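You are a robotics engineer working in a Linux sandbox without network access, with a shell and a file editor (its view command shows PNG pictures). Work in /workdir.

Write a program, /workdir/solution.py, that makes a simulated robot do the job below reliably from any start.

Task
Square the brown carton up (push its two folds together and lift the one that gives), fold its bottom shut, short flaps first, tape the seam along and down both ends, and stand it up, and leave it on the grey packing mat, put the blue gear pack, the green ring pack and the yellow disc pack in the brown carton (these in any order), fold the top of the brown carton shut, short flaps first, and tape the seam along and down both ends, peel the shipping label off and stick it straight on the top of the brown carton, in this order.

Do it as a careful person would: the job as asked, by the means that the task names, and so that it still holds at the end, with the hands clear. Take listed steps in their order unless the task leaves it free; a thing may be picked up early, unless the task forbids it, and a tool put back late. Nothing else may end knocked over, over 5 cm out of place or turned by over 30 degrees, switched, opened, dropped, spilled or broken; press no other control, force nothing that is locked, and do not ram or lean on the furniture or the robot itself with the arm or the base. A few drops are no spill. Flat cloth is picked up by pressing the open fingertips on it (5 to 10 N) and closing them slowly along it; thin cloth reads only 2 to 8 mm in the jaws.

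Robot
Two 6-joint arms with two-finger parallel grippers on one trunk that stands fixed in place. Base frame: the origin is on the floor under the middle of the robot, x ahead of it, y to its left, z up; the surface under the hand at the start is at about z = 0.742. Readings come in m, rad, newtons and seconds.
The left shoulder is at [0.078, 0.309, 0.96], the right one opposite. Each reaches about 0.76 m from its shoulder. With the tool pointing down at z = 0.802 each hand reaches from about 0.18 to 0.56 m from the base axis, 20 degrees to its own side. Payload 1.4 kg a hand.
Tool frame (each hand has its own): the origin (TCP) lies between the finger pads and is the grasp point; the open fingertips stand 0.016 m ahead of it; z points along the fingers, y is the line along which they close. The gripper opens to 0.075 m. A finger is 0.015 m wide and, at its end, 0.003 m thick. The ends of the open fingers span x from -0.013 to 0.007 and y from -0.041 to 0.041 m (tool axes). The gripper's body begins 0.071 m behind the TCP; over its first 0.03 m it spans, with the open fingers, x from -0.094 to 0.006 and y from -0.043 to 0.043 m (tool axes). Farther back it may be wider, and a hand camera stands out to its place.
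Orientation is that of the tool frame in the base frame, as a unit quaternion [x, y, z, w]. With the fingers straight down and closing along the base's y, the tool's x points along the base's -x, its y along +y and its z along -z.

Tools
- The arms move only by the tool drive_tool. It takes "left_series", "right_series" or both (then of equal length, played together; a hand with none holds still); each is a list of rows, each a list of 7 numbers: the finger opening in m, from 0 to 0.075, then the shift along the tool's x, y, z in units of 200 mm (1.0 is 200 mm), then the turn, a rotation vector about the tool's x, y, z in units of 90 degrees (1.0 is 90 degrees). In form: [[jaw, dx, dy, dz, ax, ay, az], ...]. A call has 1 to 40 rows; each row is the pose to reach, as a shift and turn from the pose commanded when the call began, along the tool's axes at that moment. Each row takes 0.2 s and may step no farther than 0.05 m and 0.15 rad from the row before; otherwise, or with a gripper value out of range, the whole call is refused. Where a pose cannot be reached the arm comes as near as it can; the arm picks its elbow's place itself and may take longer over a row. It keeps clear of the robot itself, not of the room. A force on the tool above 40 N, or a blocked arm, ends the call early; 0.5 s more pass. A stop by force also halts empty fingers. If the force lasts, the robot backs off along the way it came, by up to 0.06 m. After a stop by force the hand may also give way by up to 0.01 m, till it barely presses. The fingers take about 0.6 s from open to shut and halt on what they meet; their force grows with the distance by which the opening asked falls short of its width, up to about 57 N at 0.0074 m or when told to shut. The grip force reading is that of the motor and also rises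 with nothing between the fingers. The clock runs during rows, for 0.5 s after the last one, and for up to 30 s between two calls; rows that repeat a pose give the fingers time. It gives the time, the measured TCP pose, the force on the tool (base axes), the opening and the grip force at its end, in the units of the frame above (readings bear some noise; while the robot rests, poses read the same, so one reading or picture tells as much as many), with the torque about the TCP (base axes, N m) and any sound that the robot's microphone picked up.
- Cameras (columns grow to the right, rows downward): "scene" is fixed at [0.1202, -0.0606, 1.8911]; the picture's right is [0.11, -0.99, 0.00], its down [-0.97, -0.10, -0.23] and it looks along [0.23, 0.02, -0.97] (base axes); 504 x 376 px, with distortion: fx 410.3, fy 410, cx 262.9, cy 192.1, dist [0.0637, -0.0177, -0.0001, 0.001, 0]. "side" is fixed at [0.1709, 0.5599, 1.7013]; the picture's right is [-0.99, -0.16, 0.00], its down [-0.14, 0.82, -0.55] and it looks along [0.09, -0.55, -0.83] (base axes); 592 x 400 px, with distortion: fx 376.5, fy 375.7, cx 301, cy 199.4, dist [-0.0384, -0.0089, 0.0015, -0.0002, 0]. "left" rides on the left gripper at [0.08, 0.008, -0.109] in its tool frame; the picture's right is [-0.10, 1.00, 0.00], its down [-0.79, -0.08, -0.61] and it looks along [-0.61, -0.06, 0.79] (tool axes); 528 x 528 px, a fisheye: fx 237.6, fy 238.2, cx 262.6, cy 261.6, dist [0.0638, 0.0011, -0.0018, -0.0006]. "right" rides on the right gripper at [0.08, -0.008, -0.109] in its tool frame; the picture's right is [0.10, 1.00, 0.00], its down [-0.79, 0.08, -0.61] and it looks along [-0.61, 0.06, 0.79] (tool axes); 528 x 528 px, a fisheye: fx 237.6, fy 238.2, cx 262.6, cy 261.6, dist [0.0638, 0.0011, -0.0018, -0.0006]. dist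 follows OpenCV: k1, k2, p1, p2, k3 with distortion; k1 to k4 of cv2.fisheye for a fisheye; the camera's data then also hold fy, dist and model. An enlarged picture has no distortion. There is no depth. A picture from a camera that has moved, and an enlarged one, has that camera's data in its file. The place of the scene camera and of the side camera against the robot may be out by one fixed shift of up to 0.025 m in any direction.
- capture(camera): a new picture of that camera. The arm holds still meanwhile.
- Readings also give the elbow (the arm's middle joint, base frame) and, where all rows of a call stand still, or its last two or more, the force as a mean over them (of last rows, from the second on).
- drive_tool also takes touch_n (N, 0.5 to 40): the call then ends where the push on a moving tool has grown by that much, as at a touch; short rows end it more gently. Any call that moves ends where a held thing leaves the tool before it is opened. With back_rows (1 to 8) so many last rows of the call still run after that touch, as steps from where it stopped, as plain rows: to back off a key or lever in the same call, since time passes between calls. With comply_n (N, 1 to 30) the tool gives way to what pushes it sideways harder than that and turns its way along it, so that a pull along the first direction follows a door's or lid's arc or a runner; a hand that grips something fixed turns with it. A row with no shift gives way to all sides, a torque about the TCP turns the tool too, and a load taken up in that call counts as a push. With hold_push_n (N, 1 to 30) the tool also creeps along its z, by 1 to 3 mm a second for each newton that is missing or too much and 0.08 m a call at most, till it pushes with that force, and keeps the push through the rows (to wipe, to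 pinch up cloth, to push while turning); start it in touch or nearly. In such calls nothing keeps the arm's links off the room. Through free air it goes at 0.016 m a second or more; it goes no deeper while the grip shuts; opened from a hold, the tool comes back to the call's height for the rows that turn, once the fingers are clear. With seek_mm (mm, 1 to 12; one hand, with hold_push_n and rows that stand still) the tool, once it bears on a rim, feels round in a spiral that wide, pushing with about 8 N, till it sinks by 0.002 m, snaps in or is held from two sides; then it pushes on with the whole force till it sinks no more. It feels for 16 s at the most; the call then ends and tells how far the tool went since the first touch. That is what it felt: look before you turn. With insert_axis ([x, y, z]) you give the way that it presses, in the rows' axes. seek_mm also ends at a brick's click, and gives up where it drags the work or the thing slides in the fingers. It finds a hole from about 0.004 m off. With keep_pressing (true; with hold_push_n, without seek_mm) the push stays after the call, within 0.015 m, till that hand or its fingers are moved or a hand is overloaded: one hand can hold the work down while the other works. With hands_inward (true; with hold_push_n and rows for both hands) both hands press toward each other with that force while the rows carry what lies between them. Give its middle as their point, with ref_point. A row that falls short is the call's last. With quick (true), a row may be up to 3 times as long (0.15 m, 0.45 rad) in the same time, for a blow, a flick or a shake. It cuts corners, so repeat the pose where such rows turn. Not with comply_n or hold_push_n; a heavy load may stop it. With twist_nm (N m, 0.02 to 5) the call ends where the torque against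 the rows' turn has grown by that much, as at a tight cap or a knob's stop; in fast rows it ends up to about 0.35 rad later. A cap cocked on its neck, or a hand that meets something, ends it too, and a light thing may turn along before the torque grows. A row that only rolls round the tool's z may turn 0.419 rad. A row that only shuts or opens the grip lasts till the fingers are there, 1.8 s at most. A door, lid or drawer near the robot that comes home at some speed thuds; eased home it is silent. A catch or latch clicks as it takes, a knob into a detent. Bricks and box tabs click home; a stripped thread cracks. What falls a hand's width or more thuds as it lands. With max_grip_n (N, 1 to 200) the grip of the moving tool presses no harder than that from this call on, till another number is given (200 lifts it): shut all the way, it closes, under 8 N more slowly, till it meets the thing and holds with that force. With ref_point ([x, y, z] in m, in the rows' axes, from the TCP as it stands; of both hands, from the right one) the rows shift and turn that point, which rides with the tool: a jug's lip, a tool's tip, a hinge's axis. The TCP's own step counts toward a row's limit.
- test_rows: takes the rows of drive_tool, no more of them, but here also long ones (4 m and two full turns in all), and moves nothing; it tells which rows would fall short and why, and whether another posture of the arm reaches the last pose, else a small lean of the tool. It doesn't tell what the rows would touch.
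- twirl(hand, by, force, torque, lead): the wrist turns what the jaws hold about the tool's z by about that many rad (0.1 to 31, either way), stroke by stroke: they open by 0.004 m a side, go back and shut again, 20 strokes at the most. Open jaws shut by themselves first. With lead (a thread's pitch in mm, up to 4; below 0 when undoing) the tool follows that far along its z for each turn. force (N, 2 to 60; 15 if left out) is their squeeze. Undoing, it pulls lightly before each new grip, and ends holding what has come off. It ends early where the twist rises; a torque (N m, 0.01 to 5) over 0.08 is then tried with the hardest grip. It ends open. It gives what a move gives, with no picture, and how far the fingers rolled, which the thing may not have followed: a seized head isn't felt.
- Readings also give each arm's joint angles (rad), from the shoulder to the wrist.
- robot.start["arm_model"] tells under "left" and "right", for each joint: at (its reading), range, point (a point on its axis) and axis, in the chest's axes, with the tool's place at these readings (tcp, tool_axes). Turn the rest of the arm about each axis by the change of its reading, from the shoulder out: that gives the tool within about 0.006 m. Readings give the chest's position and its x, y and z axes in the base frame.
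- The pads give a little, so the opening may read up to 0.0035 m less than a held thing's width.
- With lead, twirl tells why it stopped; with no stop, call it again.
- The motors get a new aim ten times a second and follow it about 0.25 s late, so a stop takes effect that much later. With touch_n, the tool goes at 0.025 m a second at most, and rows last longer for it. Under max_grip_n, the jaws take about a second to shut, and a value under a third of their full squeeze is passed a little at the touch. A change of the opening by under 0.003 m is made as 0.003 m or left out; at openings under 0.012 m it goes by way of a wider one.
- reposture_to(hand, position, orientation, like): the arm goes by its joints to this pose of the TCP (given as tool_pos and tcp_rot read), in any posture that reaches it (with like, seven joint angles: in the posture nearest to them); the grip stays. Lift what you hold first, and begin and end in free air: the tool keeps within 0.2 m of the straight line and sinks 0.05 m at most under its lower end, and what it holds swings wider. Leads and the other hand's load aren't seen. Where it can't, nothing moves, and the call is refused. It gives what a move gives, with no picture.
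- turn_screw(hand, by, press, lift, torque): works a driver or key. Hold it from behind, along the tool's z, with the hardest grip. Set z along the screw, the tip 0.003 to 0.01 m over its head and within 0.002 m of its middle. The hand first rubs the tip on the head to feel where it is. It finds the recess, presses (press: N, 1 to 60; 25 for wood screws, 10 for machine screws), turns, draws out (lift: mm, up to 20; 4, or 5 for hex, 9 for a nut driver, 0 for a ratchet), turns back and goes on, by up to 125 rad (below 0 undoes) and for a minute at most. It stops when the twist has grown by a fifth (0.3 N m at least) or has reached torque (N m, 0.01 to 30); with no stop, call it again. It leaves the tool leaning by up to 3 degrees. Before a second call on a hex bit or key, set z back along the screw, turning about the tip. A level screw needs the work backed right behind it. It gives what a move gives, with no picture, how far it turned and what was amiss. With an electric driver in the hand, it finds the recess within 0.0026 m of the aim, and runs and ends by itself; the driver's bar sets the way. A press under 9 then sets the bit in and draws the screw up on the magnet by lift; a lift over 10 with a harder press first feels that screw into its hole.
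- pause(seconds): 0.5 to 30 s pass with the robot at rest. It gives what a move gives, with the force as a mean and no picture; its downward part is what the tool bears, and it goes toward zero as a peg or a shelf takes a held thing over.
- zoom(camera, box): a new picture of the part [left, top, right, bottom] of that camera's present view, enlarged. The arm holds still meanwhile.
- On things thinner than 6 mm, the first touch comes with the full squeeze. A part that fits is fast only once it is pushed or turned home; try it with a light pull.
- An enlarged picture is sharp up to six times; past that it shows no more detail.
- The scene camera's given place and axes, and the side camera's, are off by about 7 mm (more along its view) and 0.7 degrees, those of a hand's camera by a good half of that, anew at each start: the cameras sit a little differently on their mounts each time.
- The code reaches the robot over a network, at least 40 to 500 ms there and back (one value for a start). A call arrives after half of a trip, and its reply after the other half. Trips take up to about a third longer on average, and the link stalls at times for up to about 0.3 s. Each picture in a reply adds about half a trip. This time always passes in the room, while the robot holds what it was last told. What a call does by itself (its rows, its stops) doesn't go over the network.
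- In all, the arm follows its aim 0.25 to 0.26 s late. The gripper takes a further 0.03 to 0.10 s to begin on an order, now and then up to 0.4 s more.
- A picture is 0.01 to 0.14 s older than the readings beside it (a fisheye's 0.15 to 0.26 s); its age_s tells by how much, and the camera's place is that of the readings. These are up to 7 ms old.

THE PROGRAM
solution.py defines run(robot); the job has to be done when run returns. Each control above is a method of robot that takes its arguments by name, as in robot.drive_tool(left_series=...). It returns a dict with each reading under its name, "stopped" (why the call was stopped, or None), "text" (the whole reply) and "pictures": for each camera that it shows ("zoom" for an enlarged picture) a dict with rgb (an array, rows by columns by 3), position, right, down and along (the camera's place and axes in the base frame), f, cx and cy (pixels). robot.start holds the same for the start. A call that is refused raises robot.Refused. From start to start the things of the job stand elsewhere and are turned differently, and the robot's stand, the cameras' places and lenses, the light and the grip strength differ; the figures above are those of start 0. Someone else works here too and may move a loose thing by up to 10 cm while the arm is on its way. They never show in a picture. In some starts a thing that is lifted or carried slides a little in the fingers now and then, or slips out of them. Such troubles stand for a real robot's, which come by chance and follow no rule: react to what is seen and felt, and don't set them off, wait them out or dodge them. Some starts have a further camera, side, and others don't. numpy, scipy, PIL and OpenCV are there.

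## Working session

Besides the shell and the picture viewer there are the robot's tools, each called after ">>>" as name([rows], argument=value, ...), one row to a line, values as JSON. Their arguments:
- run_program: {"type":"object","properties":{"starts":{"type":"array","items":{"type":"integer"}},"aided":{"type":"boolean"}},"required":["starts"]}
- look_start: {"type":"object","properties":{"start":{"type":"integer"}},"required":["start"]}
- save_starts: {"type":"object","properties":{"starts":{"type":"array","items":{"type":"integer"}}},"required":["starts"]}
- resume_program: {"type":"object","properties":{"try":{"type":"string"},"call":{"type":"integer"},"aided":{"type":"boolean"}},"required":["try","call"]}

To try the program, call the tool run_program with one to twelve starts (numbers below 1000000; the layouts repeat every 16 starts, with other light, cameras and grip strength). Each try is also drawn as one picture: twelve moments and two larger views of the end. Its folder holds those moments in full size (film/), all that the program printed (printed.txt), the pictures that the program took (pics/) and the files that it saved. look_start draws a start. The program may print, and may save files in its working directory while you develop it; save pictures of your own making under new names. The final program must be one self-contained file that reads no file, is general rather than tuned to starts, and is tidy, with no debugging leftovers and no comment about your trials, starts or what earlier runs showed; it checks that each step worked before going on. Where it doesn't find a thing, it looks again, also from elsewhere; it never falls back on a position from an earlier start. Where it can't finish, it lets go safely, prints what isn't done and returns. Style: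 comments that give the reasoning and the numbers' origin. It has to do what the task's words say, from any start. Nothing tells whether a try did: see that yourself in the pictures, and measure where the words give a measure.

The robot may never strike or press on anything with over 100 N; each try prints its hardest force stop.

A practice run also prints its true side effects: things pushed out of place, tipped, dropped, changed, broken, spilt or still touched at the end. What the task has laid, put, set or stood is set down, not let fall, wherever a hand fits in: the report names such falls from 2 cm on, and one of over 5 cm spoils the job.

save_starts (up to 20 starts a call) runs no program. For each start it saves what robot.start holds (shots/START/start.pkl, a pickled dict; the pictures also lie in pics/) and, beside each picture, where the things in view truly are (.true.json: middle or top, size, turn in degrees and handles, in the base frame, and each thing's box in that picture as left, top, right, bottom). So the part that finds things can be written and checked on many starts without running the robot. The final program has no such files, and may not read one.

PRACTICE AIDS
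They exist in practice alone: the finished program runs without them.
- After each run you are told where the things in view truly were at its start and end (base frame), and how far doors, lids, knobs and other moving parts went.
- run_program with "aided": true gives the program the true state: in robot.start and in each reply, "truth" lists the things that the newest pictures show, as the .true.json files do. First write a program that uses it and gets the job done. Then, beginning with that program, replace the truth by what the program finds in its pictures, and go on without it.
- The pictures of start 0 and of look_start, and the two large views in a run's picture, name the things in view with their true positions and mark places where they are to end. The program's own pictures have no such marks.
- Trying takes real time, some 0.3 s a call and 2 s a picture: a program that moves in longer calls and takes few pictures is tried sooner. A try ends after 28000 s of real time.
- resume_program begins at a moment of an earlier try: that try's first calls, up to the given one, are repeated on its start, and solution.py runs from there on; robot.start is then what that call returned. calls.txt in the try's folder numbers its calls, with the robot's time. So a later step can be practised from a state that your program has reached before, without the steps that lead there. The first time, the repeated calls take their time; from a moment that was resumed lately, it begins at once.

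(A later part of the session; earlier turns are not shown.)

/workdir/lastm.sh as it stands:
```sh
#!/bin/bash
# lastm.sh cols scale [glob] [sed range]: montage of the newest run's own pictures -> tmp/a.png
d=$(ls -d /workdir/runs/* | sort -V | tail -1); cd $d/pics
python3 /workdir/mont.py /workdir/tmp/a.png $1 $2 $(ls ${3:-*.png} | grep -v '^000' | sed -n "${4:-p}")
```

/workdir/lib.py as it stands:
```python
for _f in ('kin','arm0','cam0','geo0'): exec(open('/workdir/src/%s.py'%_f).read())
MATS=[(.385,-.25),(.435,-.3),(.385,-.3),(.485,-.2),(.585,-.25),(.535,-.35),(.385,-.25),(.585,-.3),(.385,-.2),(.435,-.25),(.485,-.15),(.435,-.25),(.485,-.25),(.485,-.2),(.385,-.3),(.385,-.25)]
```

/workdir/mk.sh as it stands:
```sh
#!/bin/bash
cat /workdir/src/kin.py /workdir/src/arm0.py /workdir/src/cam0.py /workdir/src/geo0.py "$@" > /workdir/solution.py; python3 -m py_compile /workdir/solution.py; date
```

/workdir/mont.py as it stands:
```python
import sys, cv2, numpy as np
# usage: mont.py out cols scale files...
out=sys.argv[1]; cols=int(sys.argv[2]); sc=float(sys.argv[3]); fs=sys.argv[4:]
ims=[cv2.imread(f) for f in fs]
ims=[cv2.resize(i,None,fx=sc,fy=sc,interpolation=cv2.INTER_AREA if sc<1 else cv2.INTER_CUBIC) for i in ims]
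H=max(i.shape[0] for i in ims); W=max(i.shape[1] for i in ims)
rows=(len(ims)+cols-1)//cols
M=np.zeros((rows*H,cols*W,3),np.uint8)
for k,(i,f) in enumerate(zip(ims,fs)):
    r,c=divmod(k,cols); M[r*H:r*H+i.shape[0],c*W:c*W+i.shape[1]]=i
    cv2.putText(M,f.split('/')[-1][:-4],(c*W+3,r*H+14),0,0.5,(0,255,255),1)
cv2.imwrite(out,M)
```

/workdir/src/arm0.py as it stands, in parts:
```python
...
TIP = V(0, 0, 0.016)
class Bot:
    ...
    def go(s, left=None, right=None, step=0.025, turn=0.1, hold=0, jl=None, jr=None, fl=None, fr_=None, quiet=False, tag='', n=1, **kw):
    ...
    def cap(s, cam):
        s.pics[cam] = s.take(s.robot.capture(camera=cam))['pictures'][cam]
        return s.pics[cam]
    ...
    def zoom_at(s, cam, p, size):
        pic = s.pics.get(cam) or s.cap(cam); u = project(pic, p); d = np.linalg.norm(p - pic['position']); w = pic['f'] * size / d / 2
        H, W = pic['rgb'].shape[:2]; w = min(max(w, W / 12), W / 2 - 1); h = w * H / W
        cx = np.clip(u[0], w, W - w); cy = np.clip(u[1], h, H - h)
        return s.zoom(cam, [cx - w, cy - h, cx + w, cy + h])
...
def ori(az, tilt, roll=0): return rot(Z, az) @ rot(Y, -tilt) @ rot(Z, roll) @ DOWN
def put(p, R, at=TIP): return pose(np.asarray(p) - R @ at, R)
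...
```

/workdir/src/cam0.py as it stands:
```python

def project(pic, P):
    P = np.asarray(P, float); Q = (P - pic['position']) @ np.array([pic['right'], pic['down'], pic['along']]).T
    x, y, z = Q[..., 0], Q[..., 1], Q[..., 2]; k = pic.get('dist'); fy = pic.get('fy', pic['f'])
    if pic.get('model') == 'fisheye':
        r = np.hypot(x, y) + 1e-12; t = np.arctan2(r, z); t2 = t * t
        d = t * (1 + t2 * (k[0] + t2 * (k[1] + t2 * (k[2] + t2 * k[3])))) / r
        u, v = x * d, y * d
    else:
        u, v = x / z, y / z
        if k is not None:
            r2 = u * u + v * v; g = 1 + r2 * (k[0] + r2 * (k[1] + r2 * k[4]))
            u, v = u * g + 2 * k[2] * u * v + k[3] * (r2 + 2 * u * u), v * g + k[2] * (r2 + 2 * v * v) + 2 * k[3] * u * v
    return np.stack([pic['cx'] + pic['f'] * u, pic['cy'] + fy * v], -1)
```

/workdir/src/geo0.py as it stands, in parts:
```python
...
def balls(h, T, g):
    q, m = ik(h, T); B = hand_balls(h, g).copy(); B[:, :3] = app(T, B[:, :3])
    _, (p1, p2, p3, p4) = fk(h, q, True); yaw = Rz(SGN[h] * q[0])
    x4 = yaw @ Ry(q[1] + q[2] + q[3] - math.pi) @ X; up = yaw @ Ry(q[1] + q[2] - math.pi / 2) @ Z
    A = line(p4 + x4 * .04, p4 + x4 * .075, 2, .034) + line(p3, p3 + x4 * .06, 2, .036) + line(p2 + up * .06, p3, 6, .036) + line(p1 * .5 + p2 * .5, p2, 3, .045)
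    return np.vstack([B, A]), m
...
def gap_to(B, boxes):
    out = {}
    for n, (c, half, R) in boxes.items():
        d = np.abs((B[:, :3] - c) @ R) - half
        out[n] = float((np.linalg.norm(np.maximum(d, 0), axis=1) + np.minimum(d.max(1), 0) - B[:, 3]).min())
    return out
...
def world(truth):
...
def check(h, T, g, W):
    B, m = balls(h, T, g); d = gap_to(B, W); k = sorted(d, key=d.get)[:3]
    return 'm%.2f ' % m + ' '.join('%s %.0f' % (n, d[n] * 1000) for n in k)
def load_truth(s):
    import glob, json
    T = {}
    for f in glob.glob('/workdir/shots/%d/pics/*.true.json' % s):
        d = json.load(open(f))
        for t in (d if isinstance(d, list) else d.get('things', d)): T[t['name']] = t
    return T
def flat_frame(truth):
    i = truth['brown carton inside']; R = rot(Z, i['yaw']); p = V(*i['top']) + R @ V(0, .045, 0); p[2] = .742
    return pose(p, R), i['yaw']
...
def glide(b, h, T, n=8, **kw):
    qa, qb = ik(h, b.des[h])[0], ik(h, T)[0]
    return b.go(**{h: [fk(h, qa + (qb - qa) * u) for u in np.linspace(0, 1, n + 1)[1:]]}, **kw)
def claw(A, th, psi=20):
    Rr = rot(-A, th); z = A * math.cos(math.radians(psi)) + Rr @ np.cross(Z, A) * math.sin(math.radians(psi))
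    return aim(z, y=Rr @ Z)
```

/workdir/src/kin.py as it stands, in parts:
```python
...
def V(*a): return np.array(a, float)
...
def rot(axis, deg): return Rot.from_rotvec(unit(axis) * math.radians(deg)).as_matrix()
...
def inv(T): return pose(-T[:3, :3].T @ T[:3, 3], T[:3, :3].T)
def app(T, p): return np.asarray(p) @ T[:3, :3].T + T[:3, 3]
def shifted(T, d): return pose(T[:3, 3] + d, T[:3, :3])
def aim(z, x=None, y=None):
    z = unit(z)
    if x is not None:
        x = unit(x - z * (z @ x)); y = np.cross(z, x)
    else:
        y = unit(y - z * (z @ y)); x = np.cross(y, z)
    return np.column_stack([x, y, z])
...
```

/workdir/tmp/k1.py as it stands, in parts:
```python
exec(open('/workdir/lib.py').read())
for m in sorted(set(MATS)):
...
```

>>> resume_program(try="034_start3", call=69, aided=true)

```text
start 3: the program ran to its end; ended at 93 s after 12 calls; force stops 0; side effects: pk carton right is still touched; pk carton left is still touched; picture: runs/035_start3/film.png
truly, at the start (base frame, m): brown carton middle [0.476, -0.088, 0.744], turned -76.0 degrees; grey packing mat top [0.485, -0.2, 0.742], turned -90.0 degrees; blue gear pack middle [0.498, 0.085, 0.754], turned -175.0 degrees; brown carton inside top [0.432, -0.099, 0.82], turned -76.0 degrees; green ring pack middle [0.328, 0.078, 0.755], turned 153.0 degrees; yellow disc pack middle [0.386, 0.29, 0.754], turned -104.0 degrees; shipping label middle [0.665, 0.059, 0.815], turned -75.0 degrees; brown carton left bottom flap middle [0.385, -0.074, 0.75], turned to 0.0 degrees (shut 90.0, open 0.0); brown carton front bottom flap middle [0.389, -0.109, 0.744], turned to 0.0 degrees (shut 90.0, open 0.0); brown carton left wall middle [0.467, -0.054, 0.75], turned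 to 2.0 degrees (shut 90.0, open 0.0); brown carton back bottom flap middle [0.425, -0.255, 0.753], turned to 0.0 degrees (shut 90.0, open 0.0); brown carton back wall middle [0.511, -0.234, 0.753], turned to 178.0 degrees (shut 90.0, open 0.0); brown carton left top flap middle [0.55, -0.034, 0.75], turned to 0.0 degrees (shut 90.0, open 0.0); brown carton front top flap middle [0.562, -0.067, 0.744], turned to 0.0 degrees (shut 90.0, open 0.0); brown carton back top flap middle [0.597, -0.213, 0.753], turned to 0.0 degrees (shut 90.0, open 0.0); label feeder middle [0.723, 0.074, 0.777], turned -75.0 degrees
truly, at the end (base frame, m): brown carton middle [0.482, -0.08, 0.76], turned -77.0 degrees; grey packing mat top [0.485, -0.2, 0.742], turned -90.0 degrees; blue gear pack middle [0.497, 0.086, 0.754], turned -174.0 degrees; green ring pack middle [0.328, 0.078, 0.755], turned 153.0 degrees; yellow disc pack middle [0.386, 0.29, 0.754], turned -104.0 degrees; shipping label middle [0.665, 0.059, 0.815], turned -75.0 degrees; brown carton right wall middle [0.508, -0.189, 0.854], turned to 79.3 degrees (shut 90.0, open 0.0); brown carton left wall middle [0.46, 0.026, 0.82], turned to 79.3 degrees (shut 90.0, open 0.0); brown carton right bottom flap middle [0.425, -0.208, 0.855], turned to -0.0 degrees (shut 90.0, open 0.0); brown carton right top flap middle [0.591, -0.171, 0.853], turned to -0.0 degrees (shut 90.0, open 0.0); brown carton left top flap middle [0.543, 0.044, 0.819], turned to 1.3 degrees (shut 90.0, open 0.0); brown carton left bottom flap middle [0.377, 0.008, 0.821], turned to -0.0 degrees (shut 90.0, open 0.0); brown carton back wall middle [0.485, -0.083, 0.914], turned to 100.7 degrees (shut 90.0, open 0.0); brown carton back bottom flap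 middle [0.399, -0.102, 0.915], turned to 0.0 degrees (shut 90.0, open 0.0); brown carton back top flap middle [0.572, -0.064, 0.913], turned to -0.4 degrees (shut 90.0, open 0.0); brown carton front top flap middle [0.569, -0.061, 0.759], turned to 0.2 degrees (shut 90.0, open 0.0)
truly, parts that move: brown carton left bottom flap turns from 90 (shut) to 0 (open) degrees: 0 at the start, 0 to 0 on the way, -0 at the end; brown carton front bottom flap turns from 90 (shut) to 0 (open) degrees: 0 at the start, -0.1 to 0 on the way, -0 at the end; brown carton left wall turns from 90 (shut) to 0 (open) degrees: 2 at the start, 2 to 90.3 on the way, 79.3 at the end; brown carton back bottom flap turns from 90 (shut) to 0 (open) degrees: 0 at the start, 0 to 0 on the way, 0 at the end; brown carton back wall turns from 90 (shut) to 0 (open) degrees: 178 at the start, 89.7 to 178 on the way, 100.7 at the end; brown carton left top flap turns from 90 (shut) to 0 (open) degrees: 0 at the start, 0 to 1.4 on the way, 1.3 at the end; brown carton front top flap turns from 90 (shut) to 0 (open) degrees: 0 at the start, 0 to 0.2 on the way, 0.2 at the end; brown carton back top flap turns from 90 (shut) to 0 (open) degrees: 0 at the start, -0.4 to 0 on the way, -0.4 at the end
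resumed 87.2 0.003856402459945566 /workdir/runs/034_start3/state.pkl 86.9
    [0.484, -0.085, 0.744] -77.0 0 [0.742, 0.746] [('l', [0.459, 0.025, 0.821], 90.1), ('r', [0.509, -0.193, 0.821], 90.1)]
t88.5  l [0.458 0.043 0.842] e [1 3 -4] [0 0 1] push [1 -6 -0] F [1 5 -3] g50.4
t88.5  r [0.506 -0.203 0.850] e [-3 -1 -10] [-1 2 -0] push [-1 6 1] F [1 -6 -3] g0.0
    [0.483, -0.083, 0.747] -78.0 2 [0.741, 0.753] [('l', [0.46, 0.027, 0.82], 88.6), ('r', [0.507, -0.192, 0.828], 88.6)]
t89.8  l [0.458 0.043 0.848] e [1 4 -6] [0 1 1] push [1 -6 0] F [2 5 -3] g50.4
t89.8  r [0.506 -0.202 0.859] e [-3 0 -9] [-1 2 -0] push [-1 5 2] F [2 -6 -2] g0.0
    [0.483, -0.083, 0.751] -78.0 4 [0.741, 0.762] [('l', [0.46, 0.027, 0.82], 85.9), ('r', [0.508, -0.191, 0.837], 85.9)]
t91.0  l [0.458 0.043 0.855] e [1 3 -7] [0 1 1] push [0 -6 0] F [2 4 -4] g50.4
t91.0  r [0.507 -0.202 0.866] e [-2 0 -9] [-1 1 -0] push [-1 5 2] F [2 -6 -2] g0.0
    [0.483, -0.082, 0.755] -77.0 6 [0.741, 0.769] [('l', [0.46, 0.027, 0.82], 83.5), ('r', [0.508, -0.19, 0.844], 83.5)]
t92.3  l [0.457 0.041 0.865] e [-0 2 -5] [0 1 1] push [-0 -5 1] F [2 4 -3] g50.4
t92.3  r [0.506 -0.202 0.876] e [-2 1 -7] [-1 1 -0] push [-1 5 2] F [1 -5 -2] g0.0
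    [0.482, -0.08, 0.76] -77.0 9 [0.74, 0.78] [('l', [0.46, 0.026, 0.82], 79.3), ('r', [0.508, -0.189, 0.854], 79.3)]
```

```bash
cd /workdir && ./lastm.sh 4 0.8 '*zoom.png'
```

```text
(no output)
```

View /workdir/tmp/a.png

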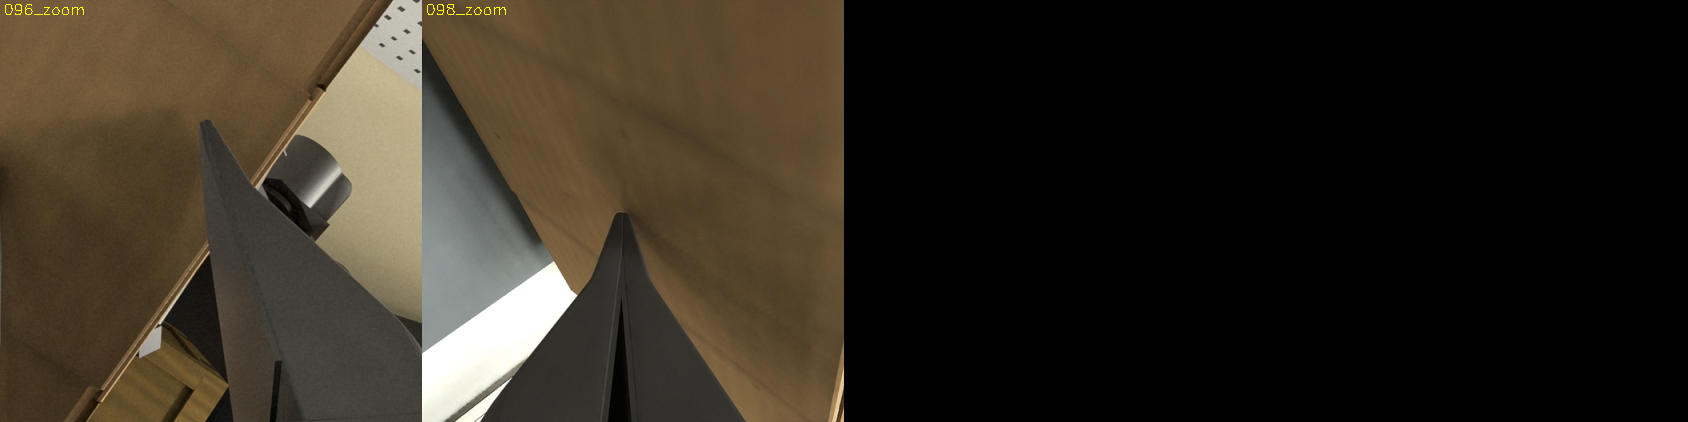

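```bash
cd /workdir && cat > exp/e22.py <<'E'

def run(robot):
    b = Bot(robot)
    def see(): b.cap('scene'); t=b.truth['brown carton']; print('   ',t['centre'],t['yaw'],t['tilt'],t['foot_top_z'],[(k[13],b.truth[k]['centre'],b.truth[k]['now']) for k in ('brown carton left wall','brown carton right wall')])
    see()
    C, yaw = flat_frame(b.truth); A, B = C[:3, 0], C[:3, 1]
    b.zoom_at('scene',app(b.T['left'],TIP),0.25); b.zoom_at('left',app(b.T['left'],TIP),0.1)
    b.go(fl=A*12,fr_=-A*12,n=3,hold=2); see()
    b.zoom_at('scene',app(b.T['left'],TIP),0.25); b.zoom_at('left',app(b.T['left'],TIP),0.1)
    for k in range(3):
        b.go(left=shifted(b.des['left'],Z*0.01),right=shifted(b.des['right'],Z*0.01),step=0.004,hold=1); see()
E
./mk.sh exp/e22.py
```

```text
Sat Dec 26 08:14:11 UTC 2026
```

>>> resume_program(try="034_start3", call=69, aided=true)

```text
start 3: the program ran to its end; ended at 94 s after 13 calls; force stops 0; side effects: pk carton right is still touched; pk carton left is still touched; picture: runs/036_start3/film.png
truly, at the start (base frame, m): brown carton middle [0.476, -0.088, 0.744], turned -76.0 degrees; grey packing mat top [0.485, -0.2, 0.742], turned -90.0 degrees; blue gear pack middle [0.498, 0.085, 0.754], turned -175.0 degrees; brown carton inside top [0.432, -0.099, 0.82], turned -76.0 degrees; green ring pack middle [0.328, 0.078, 0.755], turned 153.0 degrees; yellow disc pack middle [0.386, 0.29, 0.754], turned -104.0 degrees; shipping label middle [0.665, 0.059, 0.815], turned -75.0 degrees; brown carton left bottom flap middle [0.385, -0.074, 0.75], turned to 0.0 degrees (shut 90.0, open 0.0); brown carton front bottom flap middle [0.389, -0.109, 0.744], turned to 0.0 degrees (shut 90.0, open 0.0); brown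 carton left wall middle [0.467, -0.054, 0.75], turned to 2.0 degrees (shut 90.0, open 0.0); brown carton back bottom flap middle [0.425, -0.255, 0.753], turned to 0.0 degrees (shut 90.0, open 0.0); brown carton back wall middle [0.511, -0.234, 0.753], turned to 178.0 degrees (shut 90.0, open 0.0); brown carton left top flap middle [0.55, -0.034, 0.75], turned to 0.0 degrees (shut 90.0, open 0.0); brown carton front top flap middle [0.562, -0.067, 0.744], turned to 0.0 degrees (shut 90.0, open 0.0); brown carton back top flap middle [0.597, -0.213, 0.753], turned to 0.0 degrees (shut 90.0, open 0.0); label feeder middle [0.723, 0.074, 0.777], turned -75.0 degrees
truly, at the end (base frame, m): brown carton middle [0.482, -0.078, 0.761], turned -76.0 degrees; grey packing mat top [0.485, -0.2, 0.742], turned -90.0 degrees; blue gear pack middle [0.497, 0.086, 0.754], turned -174.0 degrees; green ring pack middle [0.328, 0.078, 0.755], turned 153.0 degrees; yellow disc pack middle [0.386, 0.29, 0.754], turned -104.0 degrees; shipping label middle [0.665, 0.059, 0.815], turned -75.0 degrees; brown carton right wall middle [0.511, -0.189, 0.856], turned to 76.4 degrees (shut 90.0, open 0.0); brown carton left wall middle [0.458, 0.025, 0.82], turned to 76.4 degrees (shut 90.0, open 0.0); brown carton right bottom flap middle [0.429, -0.209, 0.857], turned to -0.0 degrees (shut 90.0, open 0.0); brown carton left top flap middle [0.541, 0.044, 0.818], turned to 1.3 degrees (shut 90.0, open 0.0); brown carton right top flap middle [0.594, -0.169, 0.855], turned to -0.0 degrees (shut 90.0, open 0.0); brown carton left bottom flap middle [0.376, 0.005, 0.821], turned to -0.0 degrees (shut 90.0, open 0.0); brown carton back wall middle [0.487, -0.086, 0.914], turned to 103.7 degrees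 (shut 90.0, open 0.0); brown carton back bottom flap middle [0.401, -0.107, 0.916], turned to 0.0 degrees (shut 90.0, open 0.0); brown carton back top flap middle [0.573, -0.065, 0.913], turned to -0.4 degrees (shut 90.0, open 0.0); brown carton front top flap middle [0.569, -0.056, 0.76], turned to 0.4 degrees (shut 90.0, open 0.0)
truly, parts that move: brown carton left bottom flap turns from 90 (shut) to 0 (open) degrees: 0 at the start, 0 to 0 on the way, -0 at the end; brown carton front bottom flap turns from 90 (shut) to 0 (open) degrees: 0 at the start, 0 to 0 on the way, -0 at the end; brown carton left wall turns from 90 (shut) to 0 (open) degrees: 2 at the start, 2 to 90.1 on the way, 76.4 at the end; brown carton back bottom flap turns from 90 (shut) to 0 (open) degrees: 0 at the start, 0 to 0 on the way, 0 at the end; brown carton back wall turns from 90 (shut) to 0 (open) degrees: 178 at the start, 89.9 to 178 on the way, 103.7 at the end; brown carton left top flap turns from 90 (shut) to 0 (open) degrees: 0 at the start, 0 to 1.4 on the way, 1.3 at the end; brown carton front top flap turns from 90 (shut) to 0 (open) degrees: 0 at the start, 0 to 0.4 on the way, 0.4 at the end; brown carton back top flap turns from 90 (shut) to 0 (open) degrees: 0 at the start, -0.4 to 0 on the way, -0.4 at the end
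resumed 87.2 0.003399999999999983 /workdir/runs/034_start3/state.pkl 86.9
    [0.484, -0.085, 0.744] -77.0 0 [0.742, 0.746] [('l', [0.459, 0.025, 0.821], 90.1), ('r', [0.509, -0.193, 0.821], 90.1)]
t89.1  l [0.458 0.039 0.841] e [0 -0 3] [-0 -0 -0] push [4 -13 -1] F [-5 14 3] g50.4
t89.1  r [0.507 -0.203 0.843] e [-2 -1 -8] [-0 1 -0] push [-3 12 1] F [7 -13 -0] g0.0
    [0.484, -0.084, 0.744] -77.0 0 [0.742, 0.746] [('l', [0.46, 0.025, 0.821], 90.1), ('r', [0.509, -0.193, 0.821], 90.1)]
t90.8  l [0.456 0.041 0.842] e [-1 1 -6] [0 1 0] push [3 -12 0] F [0 10 -3] g50.4
t90.8  r [0.504 -0.202 0.854] e [-5 1 -8] [-0 2 -0] push [-2 11 1] F [2 -11 -2] g0.0
    [0.482, -0.083, 0.749] -78.0 3 [0.741, 0.756] [('l', [0.458, 0.026, 0.82], 87.0), ('r', [0.506, -0.192, 0.831], 87.0)]
t92.2  l [0.457 0.040 0.853] e [0 1 -5] [0 1 0] push [2 -11 1] F [1 9 -4] g50.4
t92.2  r [0.507 -0.201 0.864] e [-2 1 -7] [-0 2 -0] push [-2 11 1] F [3 -11 -2] g0.0
    [0.483, -0.082, 0.754] -77.0 6 [0.74, 0.767] [('l', [0.459, 0.026, 0.82], 83.4), ('r', [0.509, -0.191, 0.842], 83.4)]
t93.7  l [0.456 0.038 0.864] e [-1 -1 -4] [0 1 -0] push [1 -10 1] F [1 9 -3] g50.4
t93.7  r [0.509 -0.200 0.879] e [0 3 -3] [-0 1 0] push [-2 11 1] F [4 -11 -1] g0.0
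    [0.482, -0.078, 0.761] -76.0 10 [0.74, 0.782] [('l', [0.458, 0.025, 0.82], 76.4), ('r', [0.511, -0.189, 0.856], 76.4)]
```

```bash
cd /workdir && ./lastm.sh 4 0.9 '*zoom.png'
```

```text
(no output)
```

View /workdir/tmp/a.png

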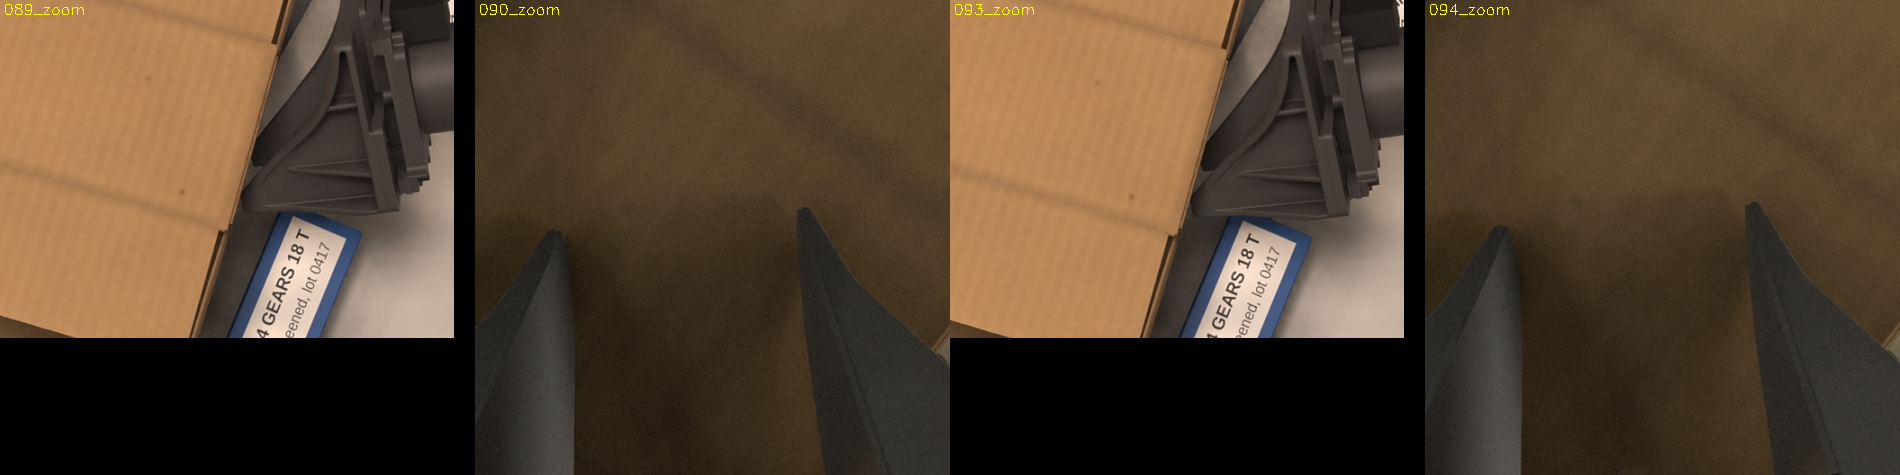

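```bash
cd /workdir && cat > exp/e22.py <<'E'

def run(robot):
    b = Bot(robot)
    def see(): b.cap('scene'); t=b.truth['brown carton']; print('   ',t['centre'],t['yaw'],t['tilt'],[(k[13],b.truth[k]['centre'],b.truth[k]['now']) for k in ('brown carton left wall','brown carton right wall')])
    see()
    C, yaw = flat_frame(b.truth); A, B = C[:3, 0], C[:3, 1]
    c = app(C,V(0,0,0.088)); aR=V(0,-0.003,0.016); RR=ori(yaw+180-25,45,-90)
    for name,RL,j,aL in (('flat',claw(A,40,0),0.05,TIP),('other corner',claw(A,70,-15),0.05,V(0.006,0,0.016)),('mirror',ori(yaw+25,45,90),0,V(0,0.003,0.016)),('down',claw(A,90,26),0.05,V(-0.008,0,0.016))):
        print(name, check('left',put(c-A*0.1135,RL,aL),j,world(b.truth)))
        L=lambda off,z=0: put(c-A*(0.1135+off)+Z*z,RL,aL)
        R=lambda off,z=0: put(c+A*(0.1135+off)+Z*z,RR,aR)
        b.go(left=shifted(b.des['left'],-A*0.02),right=R(0.02),fl=V(0,0,0),fr_=V(0,0,0),quiet=True); b.at['left']=aL
        glide(b,'left',L(0.02),jl=j,quiet=True)
        b.go(left=L(-0.003),right=R(-0.003),step=0.006,hold=1,quiet=True)
        b.go(fl=A*6,fr_=-A*6,n=3,hold=1,quiet=True)
        b.go(left=L(-0.003,0.025),right=R(-0.003,0.025),step=0.005,hold=1); see()
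        b.go(left=L(-0.003,-0.003),right=R(-0.003,-0.003),step=0.005,hold=1,quiet=True)
E
./mk.sh exp/e22.py
```

```text
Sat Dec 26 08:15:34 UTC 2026
```

>>> resume_program(try="034_start3", call=69, aided=true)

```text
start 3: the program ran to its end; ended at 134 s after 29 calls; force stops 3, the hardest at 45 N; side effects: pk carton left bottom is still touched; pk carton right is still touched; picture: runs/037_start3/film.png
truly, at the start (base frame, m): brown carton middle [0.476, -0.088, 0.744], turned -76.0 degrees; grey packing mat top [0.485, -0.2, 0.742], turned -90.0 degrees; blue gear pack middle [0.498, 0.085, 0.754], turned -175.0 degrees; brown carton inside top [0.432, -0.099, 0.82], turned -76.0 degrees; green ring pack middle [0.328, 0.078, 0.755], turned 153.0 degrees; yellow disc pack middle [0.386, 0.29, 0.754], turned -104.0 degrees; shipping label middle [0.665, 0.059, 0.815], turned -75.0 degrees; brown carton left bottom flap middle [0.385, -0.074, 0.75], turned to 0.0 degrees (shut 90.0, open 0.0); brown carton front bottom flap middle [0.389, -0.109, 0.744], turned to 0.0 degrees (shut 90.0, open 0.0); brown carton left wall middle [0.467, -0.054, 0.75], turned to 2.0 degrees (shut 90.0, open 0.0); brown carton back bottom flap middle [0.425, -0.255, 0.753], turned to 0.0 degrees (shut 90.0, open 0.0); brown carton back wall middle [0.511, -0.234, 0.753], turned to 178.0 degrees (shut 90.0, open 0.0); brown carton left top flap middle [0.55, -0.034, 0.75], turned to 0.0 degrees (shut 90.0, open 0.0); brown carton front top flap middle [0.562, -0.067, 0.744], turned to 0.0 degrees (shut 90.0, open 0.0); brown carton back top flap middle [0.597, -0.213, 0.753], turned to 0.0 degrees (shut 90.0, open 0.0); label feeder middle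 [0.723, 0.074, 0.777], turned -75.0 degrees
truly, at the end (base frame, m): brown carton middle [0.505, -0.047, 0.756], turned -84.0 degrees; grey packing mat top [0.485, -0.2, 0.742], turned -90.0 degrees; blue gear pack middle [0.498, 0.091, 0.754], turned -176.0 degrees; brown carton inside top [0.459, -0.041, 0.833], turned -84.0 degrees; green ring pack middle [0.328, 0.078, 0.755], turned 153.0 degrees; yellow disc pack middle [0.386, 0.29, 0.754], turned -104.0 degrees; shipping label middle [0.665, 0.059, 0.815], turned -75.0 degrees; brown carton right wall middle [0.521, -0.19, 0.839], turned to 55.4 degrees (shut 90.0, open 0.0); brown carton left wall middle [0.496, 0.03, 0.811], turned to 55.4 degrees (shut 90.0, open 0.0); brown carton left bottom flap middle [0.412, 0.018, 0.81], turned to 4.5 degrees (shut 90.0, open 0.0); brown carton right bottom flap middle [0.436, -0.199, 0.839], turned to -0.0 degrees (shut 90.0, open 0.0); brown carton right top flap middle [0.605, -0.181, 0.839], turned to -0.0 degrees (shut 90.0, open 0.0); brown carton back wall middle [0.512, -0.113, 0.894], turned to 124.6 degrees (shut 90.0, open 0.0); brown carton back bottom flap middle [0.424, -0.123, 0.894], turned to 0.0 degrees (shut 90.0, open 0.0); brown carton left top flap middle [0.581, 0.039, 0.811], turned to 1.3 degrees (shut 90.0, open 0.0); brown carton front bottom flap middle [0.416, -0.056, 0.756], turned to -0.4 degrees (shut 90.0, open 0.0)
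truly, parts that move: brown carton left bottom flap turns from 90 (shut) to 0 (open) degrees: 0 at the start, 0 to 5.3 on the way, 4.5 at the end; brown carton front bottom flap turns from 90 (shut) to 0 (open) degrees: 0 at the start, -0.5 to 0.6 on the way, -0.4 at the end; brown carton left wall turns from 90 (shut) to 0 (open) degrees: 2 at the start, 2 to 91.7 on the way, 55.4 at the end; brown carton back bottom flap turns from 90 (shut) to 0 (open) degrees: 0 at the start, 0 to 0 on the way, 0 at the end; brown carton back wall turns from 90 (shut) to 0 (open) degrees: 178 at the start, 88.3 to 178 on the way, 124.6 at the end; brown carton left top flap turns from 90 (shut) to 0 (open) degrees: 0 at the start, 0 to 1.4 on the way, 1.3 at the end; brown carton front top flap turns from 90 (shut) to 0 (open) degrees: 0 at the start, 0 to 0.5 on the way, 0.5 at the end; brown carton back top flap turns from 90 (shut) to 0 (open) degrees: 0 at the start, -0.4 to 0 on the way, -0.4 at the end
66 -1.6886  0.5416 -0.8727]
  !! reach left -0.14 [ 0.3147  0.8664  2.3246 -1.6203  0.5416 -0.8727]
t95.4  l [0.455 0.045 0.827] e [-1 6 -28] [2 7 2] push [1 -6 1] F [1 7 -4] g50.4
t95.4  r [0.505 -0.201 0.859] e [-3 -0 -9] [-1 2 -0] push [-1 5 1] F [0 -8 -3] g0.0
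    [0.486, -0.079, 0.766] -79.0 1 [('l', [0.462, 0.03, 0.842], 89.1), ('r', [0.507, -0.189, 0.844], 89.1)]
  !! reach left -0.16 [ 0.3147  0.9854  2.2814 -1.696   0.5416 -0.8727]
other corner m-0.73 table -25 blue 9 yellow 13
  !! reach left -0.197 [ 0.2632  0.9814  2.3224 -1.7329  0.4901 -0.8727]
  !! reach left -0.823 [ 0.1955  1.2765  1.996  -2.3588  0.4095  0.2555]
   >> ['stopped in row 4 (left hand): the force on the tool passed its limit at 45 N (the readings are from after the stop); the commanded pose is now the measured one']
  !! reach left -0.719 [ 0.2524  1.2633  1.9773 -2.2552  0.4558  0.1765]
   >> ['stopped in row 7 (left hand): the force on the tool passed its limit at 41 N (the readings are from after the stop); the commanded pose is now the measured one']
  !! reach left -0.038 [ 0.2237  0.9761  2.1266 -1.5739  0.4587 -0.4276]
  !! reach left -0.684 [ 0.2524  1.168   2.0375 -2.22    0.4558  0.1765]
t105.8  l [0.524 0.064 0.840] e [68 24 -16] [7 16 8] push [-1 -14 -6] F [-0 18 31] g50.2
t105.8  r [0.495 -0.191 0.864] e [-13 10 -5] [2 4 1] push [0 4 1] F [-0 -4 -3] g0.0
    [0.485, -0.066, 0.77] -93.0 10 [('l', [0.503, 0.044, 0.85], 91.4), ('r', [0.493, -0.179, 0.842], 91.4)]
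  !! reach left -0.723 [ 0.2524  1.2747  1.9695 -2.2587  0.4558  0.1765]
   >> ['stopped in row 3 (left hand): the force on the tool passed its limit at 42 N (the readings are from after the stop); the commanded pose is now the measured one']
mirror m0.87 blue 68 green 89 table 93
  !! reach left -0.078 [ 0.129   1.0137  1.9817 -1.6143  0.4759  0.0558]
  !! reach left -0.017 [ 0.3463  0.4909  2.0886 -0.1404  1.1849  1.1524]
t118.1  l [0.454 0.019 0.869] e [-1 -12 0] [-1 -2 -1] push [-3 2 5] F [-1 4 -0] g0.0
t118.1  r [0.499 -0.196 0.860] e [-8 5 -9] [-0 3 0] push [-0 4 2] F [-1 -4 -2] g0.0
    [0.504, -0.046, 0.766] -90.0 13 [('l', [0.503, 0.03, 0.812], 50.8), ('r', [0.504, -0.188, 0.858], 50.8)]
down m0.67 table 46 blue 55 green 71
t131.5  l [0.453 0.032 0.850] e [-3 -9 -5] [-0 -1 -1] push [-2 1 3] F [-2 4 -1] g50.4
t131.5  r [0.503 -0.199 0.858] e [-5 1 -11] [-1 2 0] push [-1 5 3] F [2 -4 -2] g0.0
    [0.504, -0.049, 0.759] -84.0 9 [('l', [0.496, 0.033, 0.814], 58.4), ('r', [0.519, -0.186, 0.848], 58.4)]
```

```bash
cd /workdir
cat >> src/geo0.py <<'E'
def rclaw(A, th, psi=40):
    Rr = rot(-A, th); z = -A * math.cos(math.radians(psi)) + Rr @ np.cross(Z, A) * math.sin(math.radians(psi))
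    return aim(z, x=-A)
E
cat > tmp/k2.py <<'E'
exec(open('/workdir/lib.py').read())
def score(h,T,W,g=0.06):
    B,m=balls(h,T,g); dd=gap_to(B,W); k=min(dd,key=dd.get)
    return m,dd[k],k
for s,xc,yc,yaws in ((3,.485,-.086,(-77,)),(0,.44,-.21,(-90,-100,-110)),(5,.47,-.29,(-90,-100,-110)),(7,.51,-.24,(-90,-100,-110)),(10,.44,-.11,(-90,-100,-110))):
    t=load_truth(s); W=world(t)
    for yaw in yaws:
      A=rot(Z,yaw)@X; out=''
      for psi in (30,45):
        for w in (0,15,30):
            r=[score('right',put(V(xc,yc,z)+A*.1135,rclaw(A,w+th,psi)),W,0.05) for th,z in ((0,.83),(30,.9),(60,.9),(90,.87),(90,.805))]
            i=np.argmin([x[0] for x in r]); dd,k=min(x[1:] for x in r)
            out+=' | %d/%2d m%5.2f@%d %3.0f%s'%(psi,w,r[i][0],i,dd*1000,k[0])
      r=[score('left',put(V(xc,yc,z)-A*.1135,ori(yaw+25,45,90)),W,0) for z in (.805,.9)]
      print(s,yaw,out,' L %.2f %.0f'%(min(x[0] for x in r),1000*min(x[1] for x in r)))
A=rot(Z,-77)@X
for psi in (8,16,26): print(check('left',put(V(.485,-.086,.84)-A*.1135,claw(A,90,psi)),.05,world(load_truth(3))))
E
python3 tmp/k2.py
```

```text
3 -77  | 30/ 0 m-0.41@3  10t | 30/15 m-0.55@3  -1t | 30/30 m-0.69@3 -10t | 45/ 0 m-0.01@0  25t | 45/15 m-0.45@3  24t | 45/30 m-0.61@3  17t  L 0.87 42
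0 -90  | 30/ 0 m-0.59@0 -32r | 30/15 m-0.23@3 -13r | 30/30 m-0.45@3 -10t | 45/ 0 m-0.24@0  24r | 45/15 m-0.09@3  24t | 45/30 m-0.42@3  17t  L 0.87 43
0 -100  | 30/ 0 m-0.25@0 -14r | 30/15 m 0.06@3 -22r | 30/30 m-0.15@3 -21r | 45/ 0 m-0.45@0  19b | 45/15 m 0.15@3  24t | 45/30 m-0.13@3  17t  L 0.75 35
0 -110  | 30/ 0 m-0.46@0  -2r | 30/15 m 0.23@0 -17r | 30/30 m 0.12@3 -32r | 45/ 0 m-0.69@0 -22b | 45/15 m-0.13@0 -16b | 45/30 m 0.11@3  13r  L 0.29 32
5 -90  | 30/ 0 m-1.12@0 -19t | 30/15 m-0.69@3  -1t | 30/30 m-0.79@3 -10t | 45/ 0 m-0.25@3  25t | 45/15 m-0.57@3  22b | 45/30 m-0.70@3  17t  L 0.47 65
5 -100  | 30/ 0 m-0.71@0 -21t | 30/15 m-0.38@3  -3r | 30/30 m-0.74@3 -10t | 45/ 0 m-0.15@0  25t | 45/15 m-0.22@3  24t | 45/30 m-0.66@3  17t  L 0.10 58
5 -110  | 30/ 0 m-0.16@0  10t | 30/15 m-0.02@3  -1t | 30/30 m-0.24@3 -10t | 45/ 0 m-0.35@0  25t | 45/15 m 0.08@3  24t | 45/30 m-0.23@3  17t  L -0.35 31
7 -90  | 30/ 0 m-1.12@0 -17t | 30/15 m-0.62@3  -1t | 30/30 m-0.74@3 -10t | 45/ 0 m-0.23@3  25t | 45/15 m-0.51@3  24t | 45/30 m-0.65@3  17t  L 0.44 47
7 -100  | 30/ 0 m 0.01@3  10r | 30/15 m-0.28@3  -1t | 30/30 m-0.67@3 -10t | 45/ 0 m-0.15@0  25t | 45/15 m-0.17@3  24t | 45/30 m-0.61@3  17t  L 0.02 50
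7 -110  | 30/ 0 m-0.16@0  10t | 30/15 m 0.15@3  -1t | 30/30 m-0.13@3 -10t | 45/ 0 m-0.34@0  25t | 45/15 m 0.15@0  24t | 45/30 m-0.17@3  17t  L -0.45 32
10 -90  | 30/ 0 m-0.22@0  -5r | 30/15 m 0.13@3 -18r | 30/30 m-0.11@3 -27r | 45/ 0 m-0.41@0  25t | 45/15 m 0.15@0  24t | 45/30 m-0.12@3  17t  L 1.04 59
10 -100  | 30/ 0 m-0.43@0  10t | 30/15 m 0.05@0  -5r | 30/30 m 0.22@3 -21r | 45/ 0 m-0.65@0   9b | 45/15 m-0.19@0  15b | 45/30 m 0.16@3  17t  L 0.93 60
10 -110  | 30/ 0 m-0.67@0   3b | 30/15 m-0.33@0  -1t | 30/30 m 0.07@0 -10t | 45/ 0 m-0.91@0 -34b | 45/15 m-0.54@0 -29b | 45/30 m-0.02@0  -8b  L 0.62 66
m0.45 table 18 blue 38 green 70
m0.56 table 38 blue 51 green 80
m0.68 table 63 blue 69 green 88
```

```bash
cd /workdir && python3 - <<'E'
s=open('exp/e22.py').read()
i=s.index("(('flat'"); j=s.index("):\n",i)
s=s[:i]+"(('8',claw(A,90,8),0.05,TIP),('14',claw(A,90,14),0.05,V(-0.008,0,0.016)),('20',claw(A,90,20),0.05,V(-0.008,0,0.016))"+s[j:]
s=s.replace("c = app(C,V(0,0,0.088))","c = app(C,V(0,0,0.1))")
open('exp/e22.py','w').write(s)
E
./mk.sh exp/e22.py; grep -n "for name" exp/e22.py
```

```text
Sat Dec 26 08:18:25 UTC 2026
8:    for name,RL,j,aL in (('8',claw(A,90,8),0.05,TIP),('14',claw(A,90,14),0.05,V(-0.008,0,0.016)),('20',claw(A,90,20),0.05,V(-0.008,0,0.016))):
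```

>>> resume_program(try="034_start3", call=69, aided=true)

```text
start 3: the program ran to its end; ended at 119 s after 22 calls; force stops 0; side effects: pk carton right is still touched; pk carton left is still touched; picture: runs/038_start3/film.png
truly, at the start (base frame, m): brown carton middle [0.476, -0.088, 0.744], turned -76.0 degrees; grey packing mat top [0.485, -0.2, 0.742], turned -90.0 degrees; blue gear pack middle [0.498, 0.085, 0.754], turned -175.0 degrees; brown carton inside top [0.432, -0.099, 0.82], turned -76.0 degrees; green ring pack middle [0.328, 0.078, 0.755], turned 153.0 degrees; yellow disc pack middle [0.386, 0.29, 0.754], turned -104.0 degrees; shipping label middle [0.665, 0.059, 0.815], turned -75.0 degrees; brown carton left bottom flap middle [0.385, -0.074, 0.75], turned to 0.0 degrees (shut 90.0, open 0.0); brown carton front bottom flap middle [0.389, -0.109, 0.744], turned to 0.0 degrees (shut 90.0, open 0.0); brown carton left wall middle [0.467, -0.054, 0.75], turned to 2.0 degrees (shut 90.0, open 0.0); brown carton back bottom flap middle [0.425, -0.255, 0.753], turned to 0.0 degrees (shut 90.0, open 0.0); brown carton back wall middle [0.511, -0.234, 0.753], turned to 178.0 degrees (shut 90.0, open 0.0); brown carton left top flap middle [0.55, -0.034, 0.75], turned to 0.0 degrees (shut 90.0, open 0.0); brown carton front top flap middle [0.562, -0.067, 0.744], turned to 0.0 degrees (shut 90.0, open 0.0); brown carton back top flap middle [0.597, -0.213, 0.753], turned to 0.0 degrees (shut 90.0, open 0.0); label feeder middle [0.723, 0.074, 0.777], turned -75.0 degrees
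truly, at the end (base frame, m): brown carton middle [0.48, -0.053, 0.749], turned -76.0 degrees; grey packing mat top [0.485, -0.2, 0.742], turned -90.0 degrees; blue gear pack middle [0.496, 0.092, 0.754], turned -168.0 degrees; green ring pack middle [0.328, 0.078, 0.755], turned 153.0 degrees; yellow disc pack middle [0.386, 0.29, 0.754], turned -104.0 degrees; shipping label middle [0.665, 0.059, 0.815], turned -75.0 degrees; brown carton left wall middle [0.459, 0.031, 0.815], turned to 67.3 degrees (shut 90.0, open 0.0); brown carton right wall middle [0.513, -0.185, 0.828], turned to 67.2 degrees (shut 90.0, open 0.0); brown carton right bottom flap middle [0.431, -0.206, 0.828], turned to -0.0 degrees (shut 90.0, open 0.0); brown carton left top flap middle [0.542, 0.051, 0.815], turned to 1.7 degrees (shut 90.0, open 0.0); brown carton left bottom flap middle [0.377, 0.011, 0.816], turned to -0.0 degrees (shut 90.0, open 0.0); brown carton right top flap middle [0.596, -0.164, 0.827], turned to -0.0 degrees (shut 90.0, open 0.0); brown carton back wall middle [0.492, -0.1, 0.894], turned to 112.8 degrees (shut 90.0, open 0.0); brown carton back bottom flap middle [0.406, -0.122, 0.894], turned to 0.0 degrees (shut 90.0, open 0.0); brown carton back top flap middle [0.578, -0.079, 0.894], turned to -0.4 degrees (shut 90.0, open 0.0); brown carton front top flap middle [0.566, -0.032, 0.749], turned to 1.0 degrees (shut 90.0, open 0.0)
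truly, parts that move: brown carton left bottom flap turns from 90 (shut) to 0 (open) degrees: 0 at the start, 0 to 0 on the way, -0 at the end; brown carton front bottom flap turns from 90 (shut) to 0 (open) degrees: 0 at the start, 0 to 0.2 on the way, 0.2 at the end; brown carton left wall turns from 90 (shut) to 0 (open) degrees: 2 at the start, 2 to 90.2 on the way, 67.3 at the end; brown carton back bottom flap turns from 90 (shut) to 0 (open) degrees: 0 at the start, 0 to 0 on the way, 0 at the end; brown carton back wall turns from 90 (shut) to 0 (open) degrees: 178 at the start, 89.8 to 178 on the way, 112.8 at the end; brown carton left top flap turns from 90 (shut) to 0 (open) degrees: 0 at the start, 0 to 1.7 on the way, 1.7 at the end; brown carton front top flap turns from 90 (shut) to 0 (open) degrees: 0 at the start, 0 to 1.1 on the way, 1 at the end; brown carton back top flap turns from 90 (shut) to 0 (open) degrees: 0 at the start, -0.4 to 0 on the way, -0.4 at the end
resumed 87.2 0.003399999999999983 /workdir/runs/034_start3/state.pkl 86.9
    [0.484, -0.085, 0.744] -77.0 0 [('l', [0.459, 0.025, 0.821], 90.1), ('r', [0.509, -0.193, 0.821], 90.1)]
8 m0.46 table 20 blue 40 green 73
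t96.8  l [0.453 0.041 0.859] e [-3 2 -10] [0 2 0] push [2 -7 1] F [2 5 -4] g50.4
t96.8  r [0.507 -0.202 0.871] e [-1 -1 -10] [-1 1 -0] push [-2 5 2] F [2 -5 -2] g0.0
    [0.475, -0.068, 0.762] -76.0 4 [('l', [0.454, 0.029, 0.831], 77.1), ('r', [0.507, -0.187, 0.845], 77.1)]
14 m0.54 table 27 blue 49 green 72
t107.0  l [0.452 0.044 0.851] e [-4 3 -12] [1 2 1] push [2 -7 1] F [-2 5 -4] g50.4
t107.0  r [0.505 -0.201 0.872] e [-2 0 -9] [-0 1 -0] push [-1 5 1] F [1 -6 -3] g0.0
    [0.475, -0.069, 0.76] -76.0 4 [('l', [0.453, 0.03, 0.829], 78.4), ('r', [0.507, -0.186, 0.844], 78.4)]
20 m0.60 table 42 blue 59 green 78
t117.0  l [0.457 0.039 0.866] e [1 -2 1] [-0 -1 -0] push [1 -5 0] F [-1 5 -1] g50.4
t117.0  r [0.506 -0.200 0.872] e [-2 0 -8] [-0 1 -0] push [-1 5 1] F [2 -6 -2] g0.0
    [0.478, -0.064, 0.756] -77.0 7 [('l', [0.456, 0.031, 0.818], 72.2), ('r', [0.508, -0.185, 0.844], 72.2)]
```

```bash
cd /workdir && cat > exp/e23.py <<'E'

def run(robot):
    b = Bot(robot); C, yaw = flat_frame(b.truth); P = lambda a, bb, z=0: app(C, V(a, bb, z)); A, B = C[:3, 0], C[:3, 1]
    def see(): b.cap('scene'); t=b.truth['brown carton inside']; print('   ',t['top'],t['yaw'])
    RL=ori(-45,45,0); aL=V(0.006,0,0.016)
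    b.go(left=put(P(-0.07,0.0,0.08),RL,aL),jl=0,quiet=True)
    b.go(left=put(P(-0.07,0.0,0.005),RL,aL),step=0.01,quiet=True); b.at['left']=aL
    b.go(fl=-Z*15,n=3,quiet=True)
    p=V(0.45,-0.27,0.753)
    for psi,j in ((20,0.04),(0,0.04),(-8,0.04),(-14,0.04),(-20,0.04),(-26,0.04),(-26,0)):
        R=ori(90,psi,-0); at=V(0.006 if psi>=0 else -0.008,0,0.016); b.at['right']=at
        print(psi,j,check('right',put(p,R,at),j,world(b.truth)))
        glide(b,'right',put(p+Z*0.03,R,at),jr=j,quiet=True,n=4)
        b.go(right=put(p-Z*0.004,R,at),step=0.008,quiet=True)
        b.go(fr_=-Z*4,n=2,hold=1,quiet=True); x0=app(b.T['right'],at)
        b.go(right=put(p-Z*0.004-X*0.04,R,at),step=0.005,hold=2); print('     moved',((app(b.T['right'],at)-x0)*1000).round(1))
        b.go(right=put(p+Z*0.03-X*0.02,R,at),fr_=V(0,0,0),quiet=True)
    see()
E
./mk.sh exp/e23.py; python3 - <<'E'
exec(open('/workdir/lib.py').read())
t=load_truth(3);W=world(t);C, yaw = flat_frame(t)
for psi in (20,0,-14,-26): print(check('right',put(V(.45,-.27,.753),ori(90,psi,0)),.04,W))
print(check('left',put(app(C,V(-.07,0,.01)),ori(-45,45,0)),0,W), app(inv(C),V(.45,-.27,.753)))
E
```

```text
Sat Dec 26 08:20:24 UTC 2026
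m0.51 table 17 roll 87 bar 124
m0.68 table 19 bar 121 roll 136
m0.77 table 17 bar 114 roll 172
m0.68 table 13 bar 103 green 182
m1.12 green -4 table 12 blue 31 [ 0.1703 -0.0689  0.011 ]
```

```bash
cd /workdir && sed -i 's/p=V(0.45,-0.27,0.753)/p=V(0.5,-0.24,0.753)/; s/ori(-45,45,0)/ori(-65,35,0)/' exp/e23.py && ./mk.sh exp/e23.py; python3 - <<'E'
exec(open('/workdir/lib.py').read())
t=load_truth(3);W=world(t);C, yaw = flat_frame(t)
for psi in (20,0,-14,-26): print(check('right',put(V(.5,-.24,.78),ori(90,psi,0)),.04,W))
print(check('left',put(app(C,V(-.07,0,.01)),ori(-65,35,0)),0,W), app(inv(C),V(.5,-.24,.753)))
E
```

```text
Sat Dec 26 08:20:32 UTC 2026
m0.58 table 44 bar 114 roll 118
m0.60 table 46 bar 109 roll 169
m0.50 table 44 bar 98 feeder 178
m0.38 table 40 bar 85 feeder 142
m1.23 table 13 green 38 blue 40 [ 0.1533 -0.0131  0.011 ]
```

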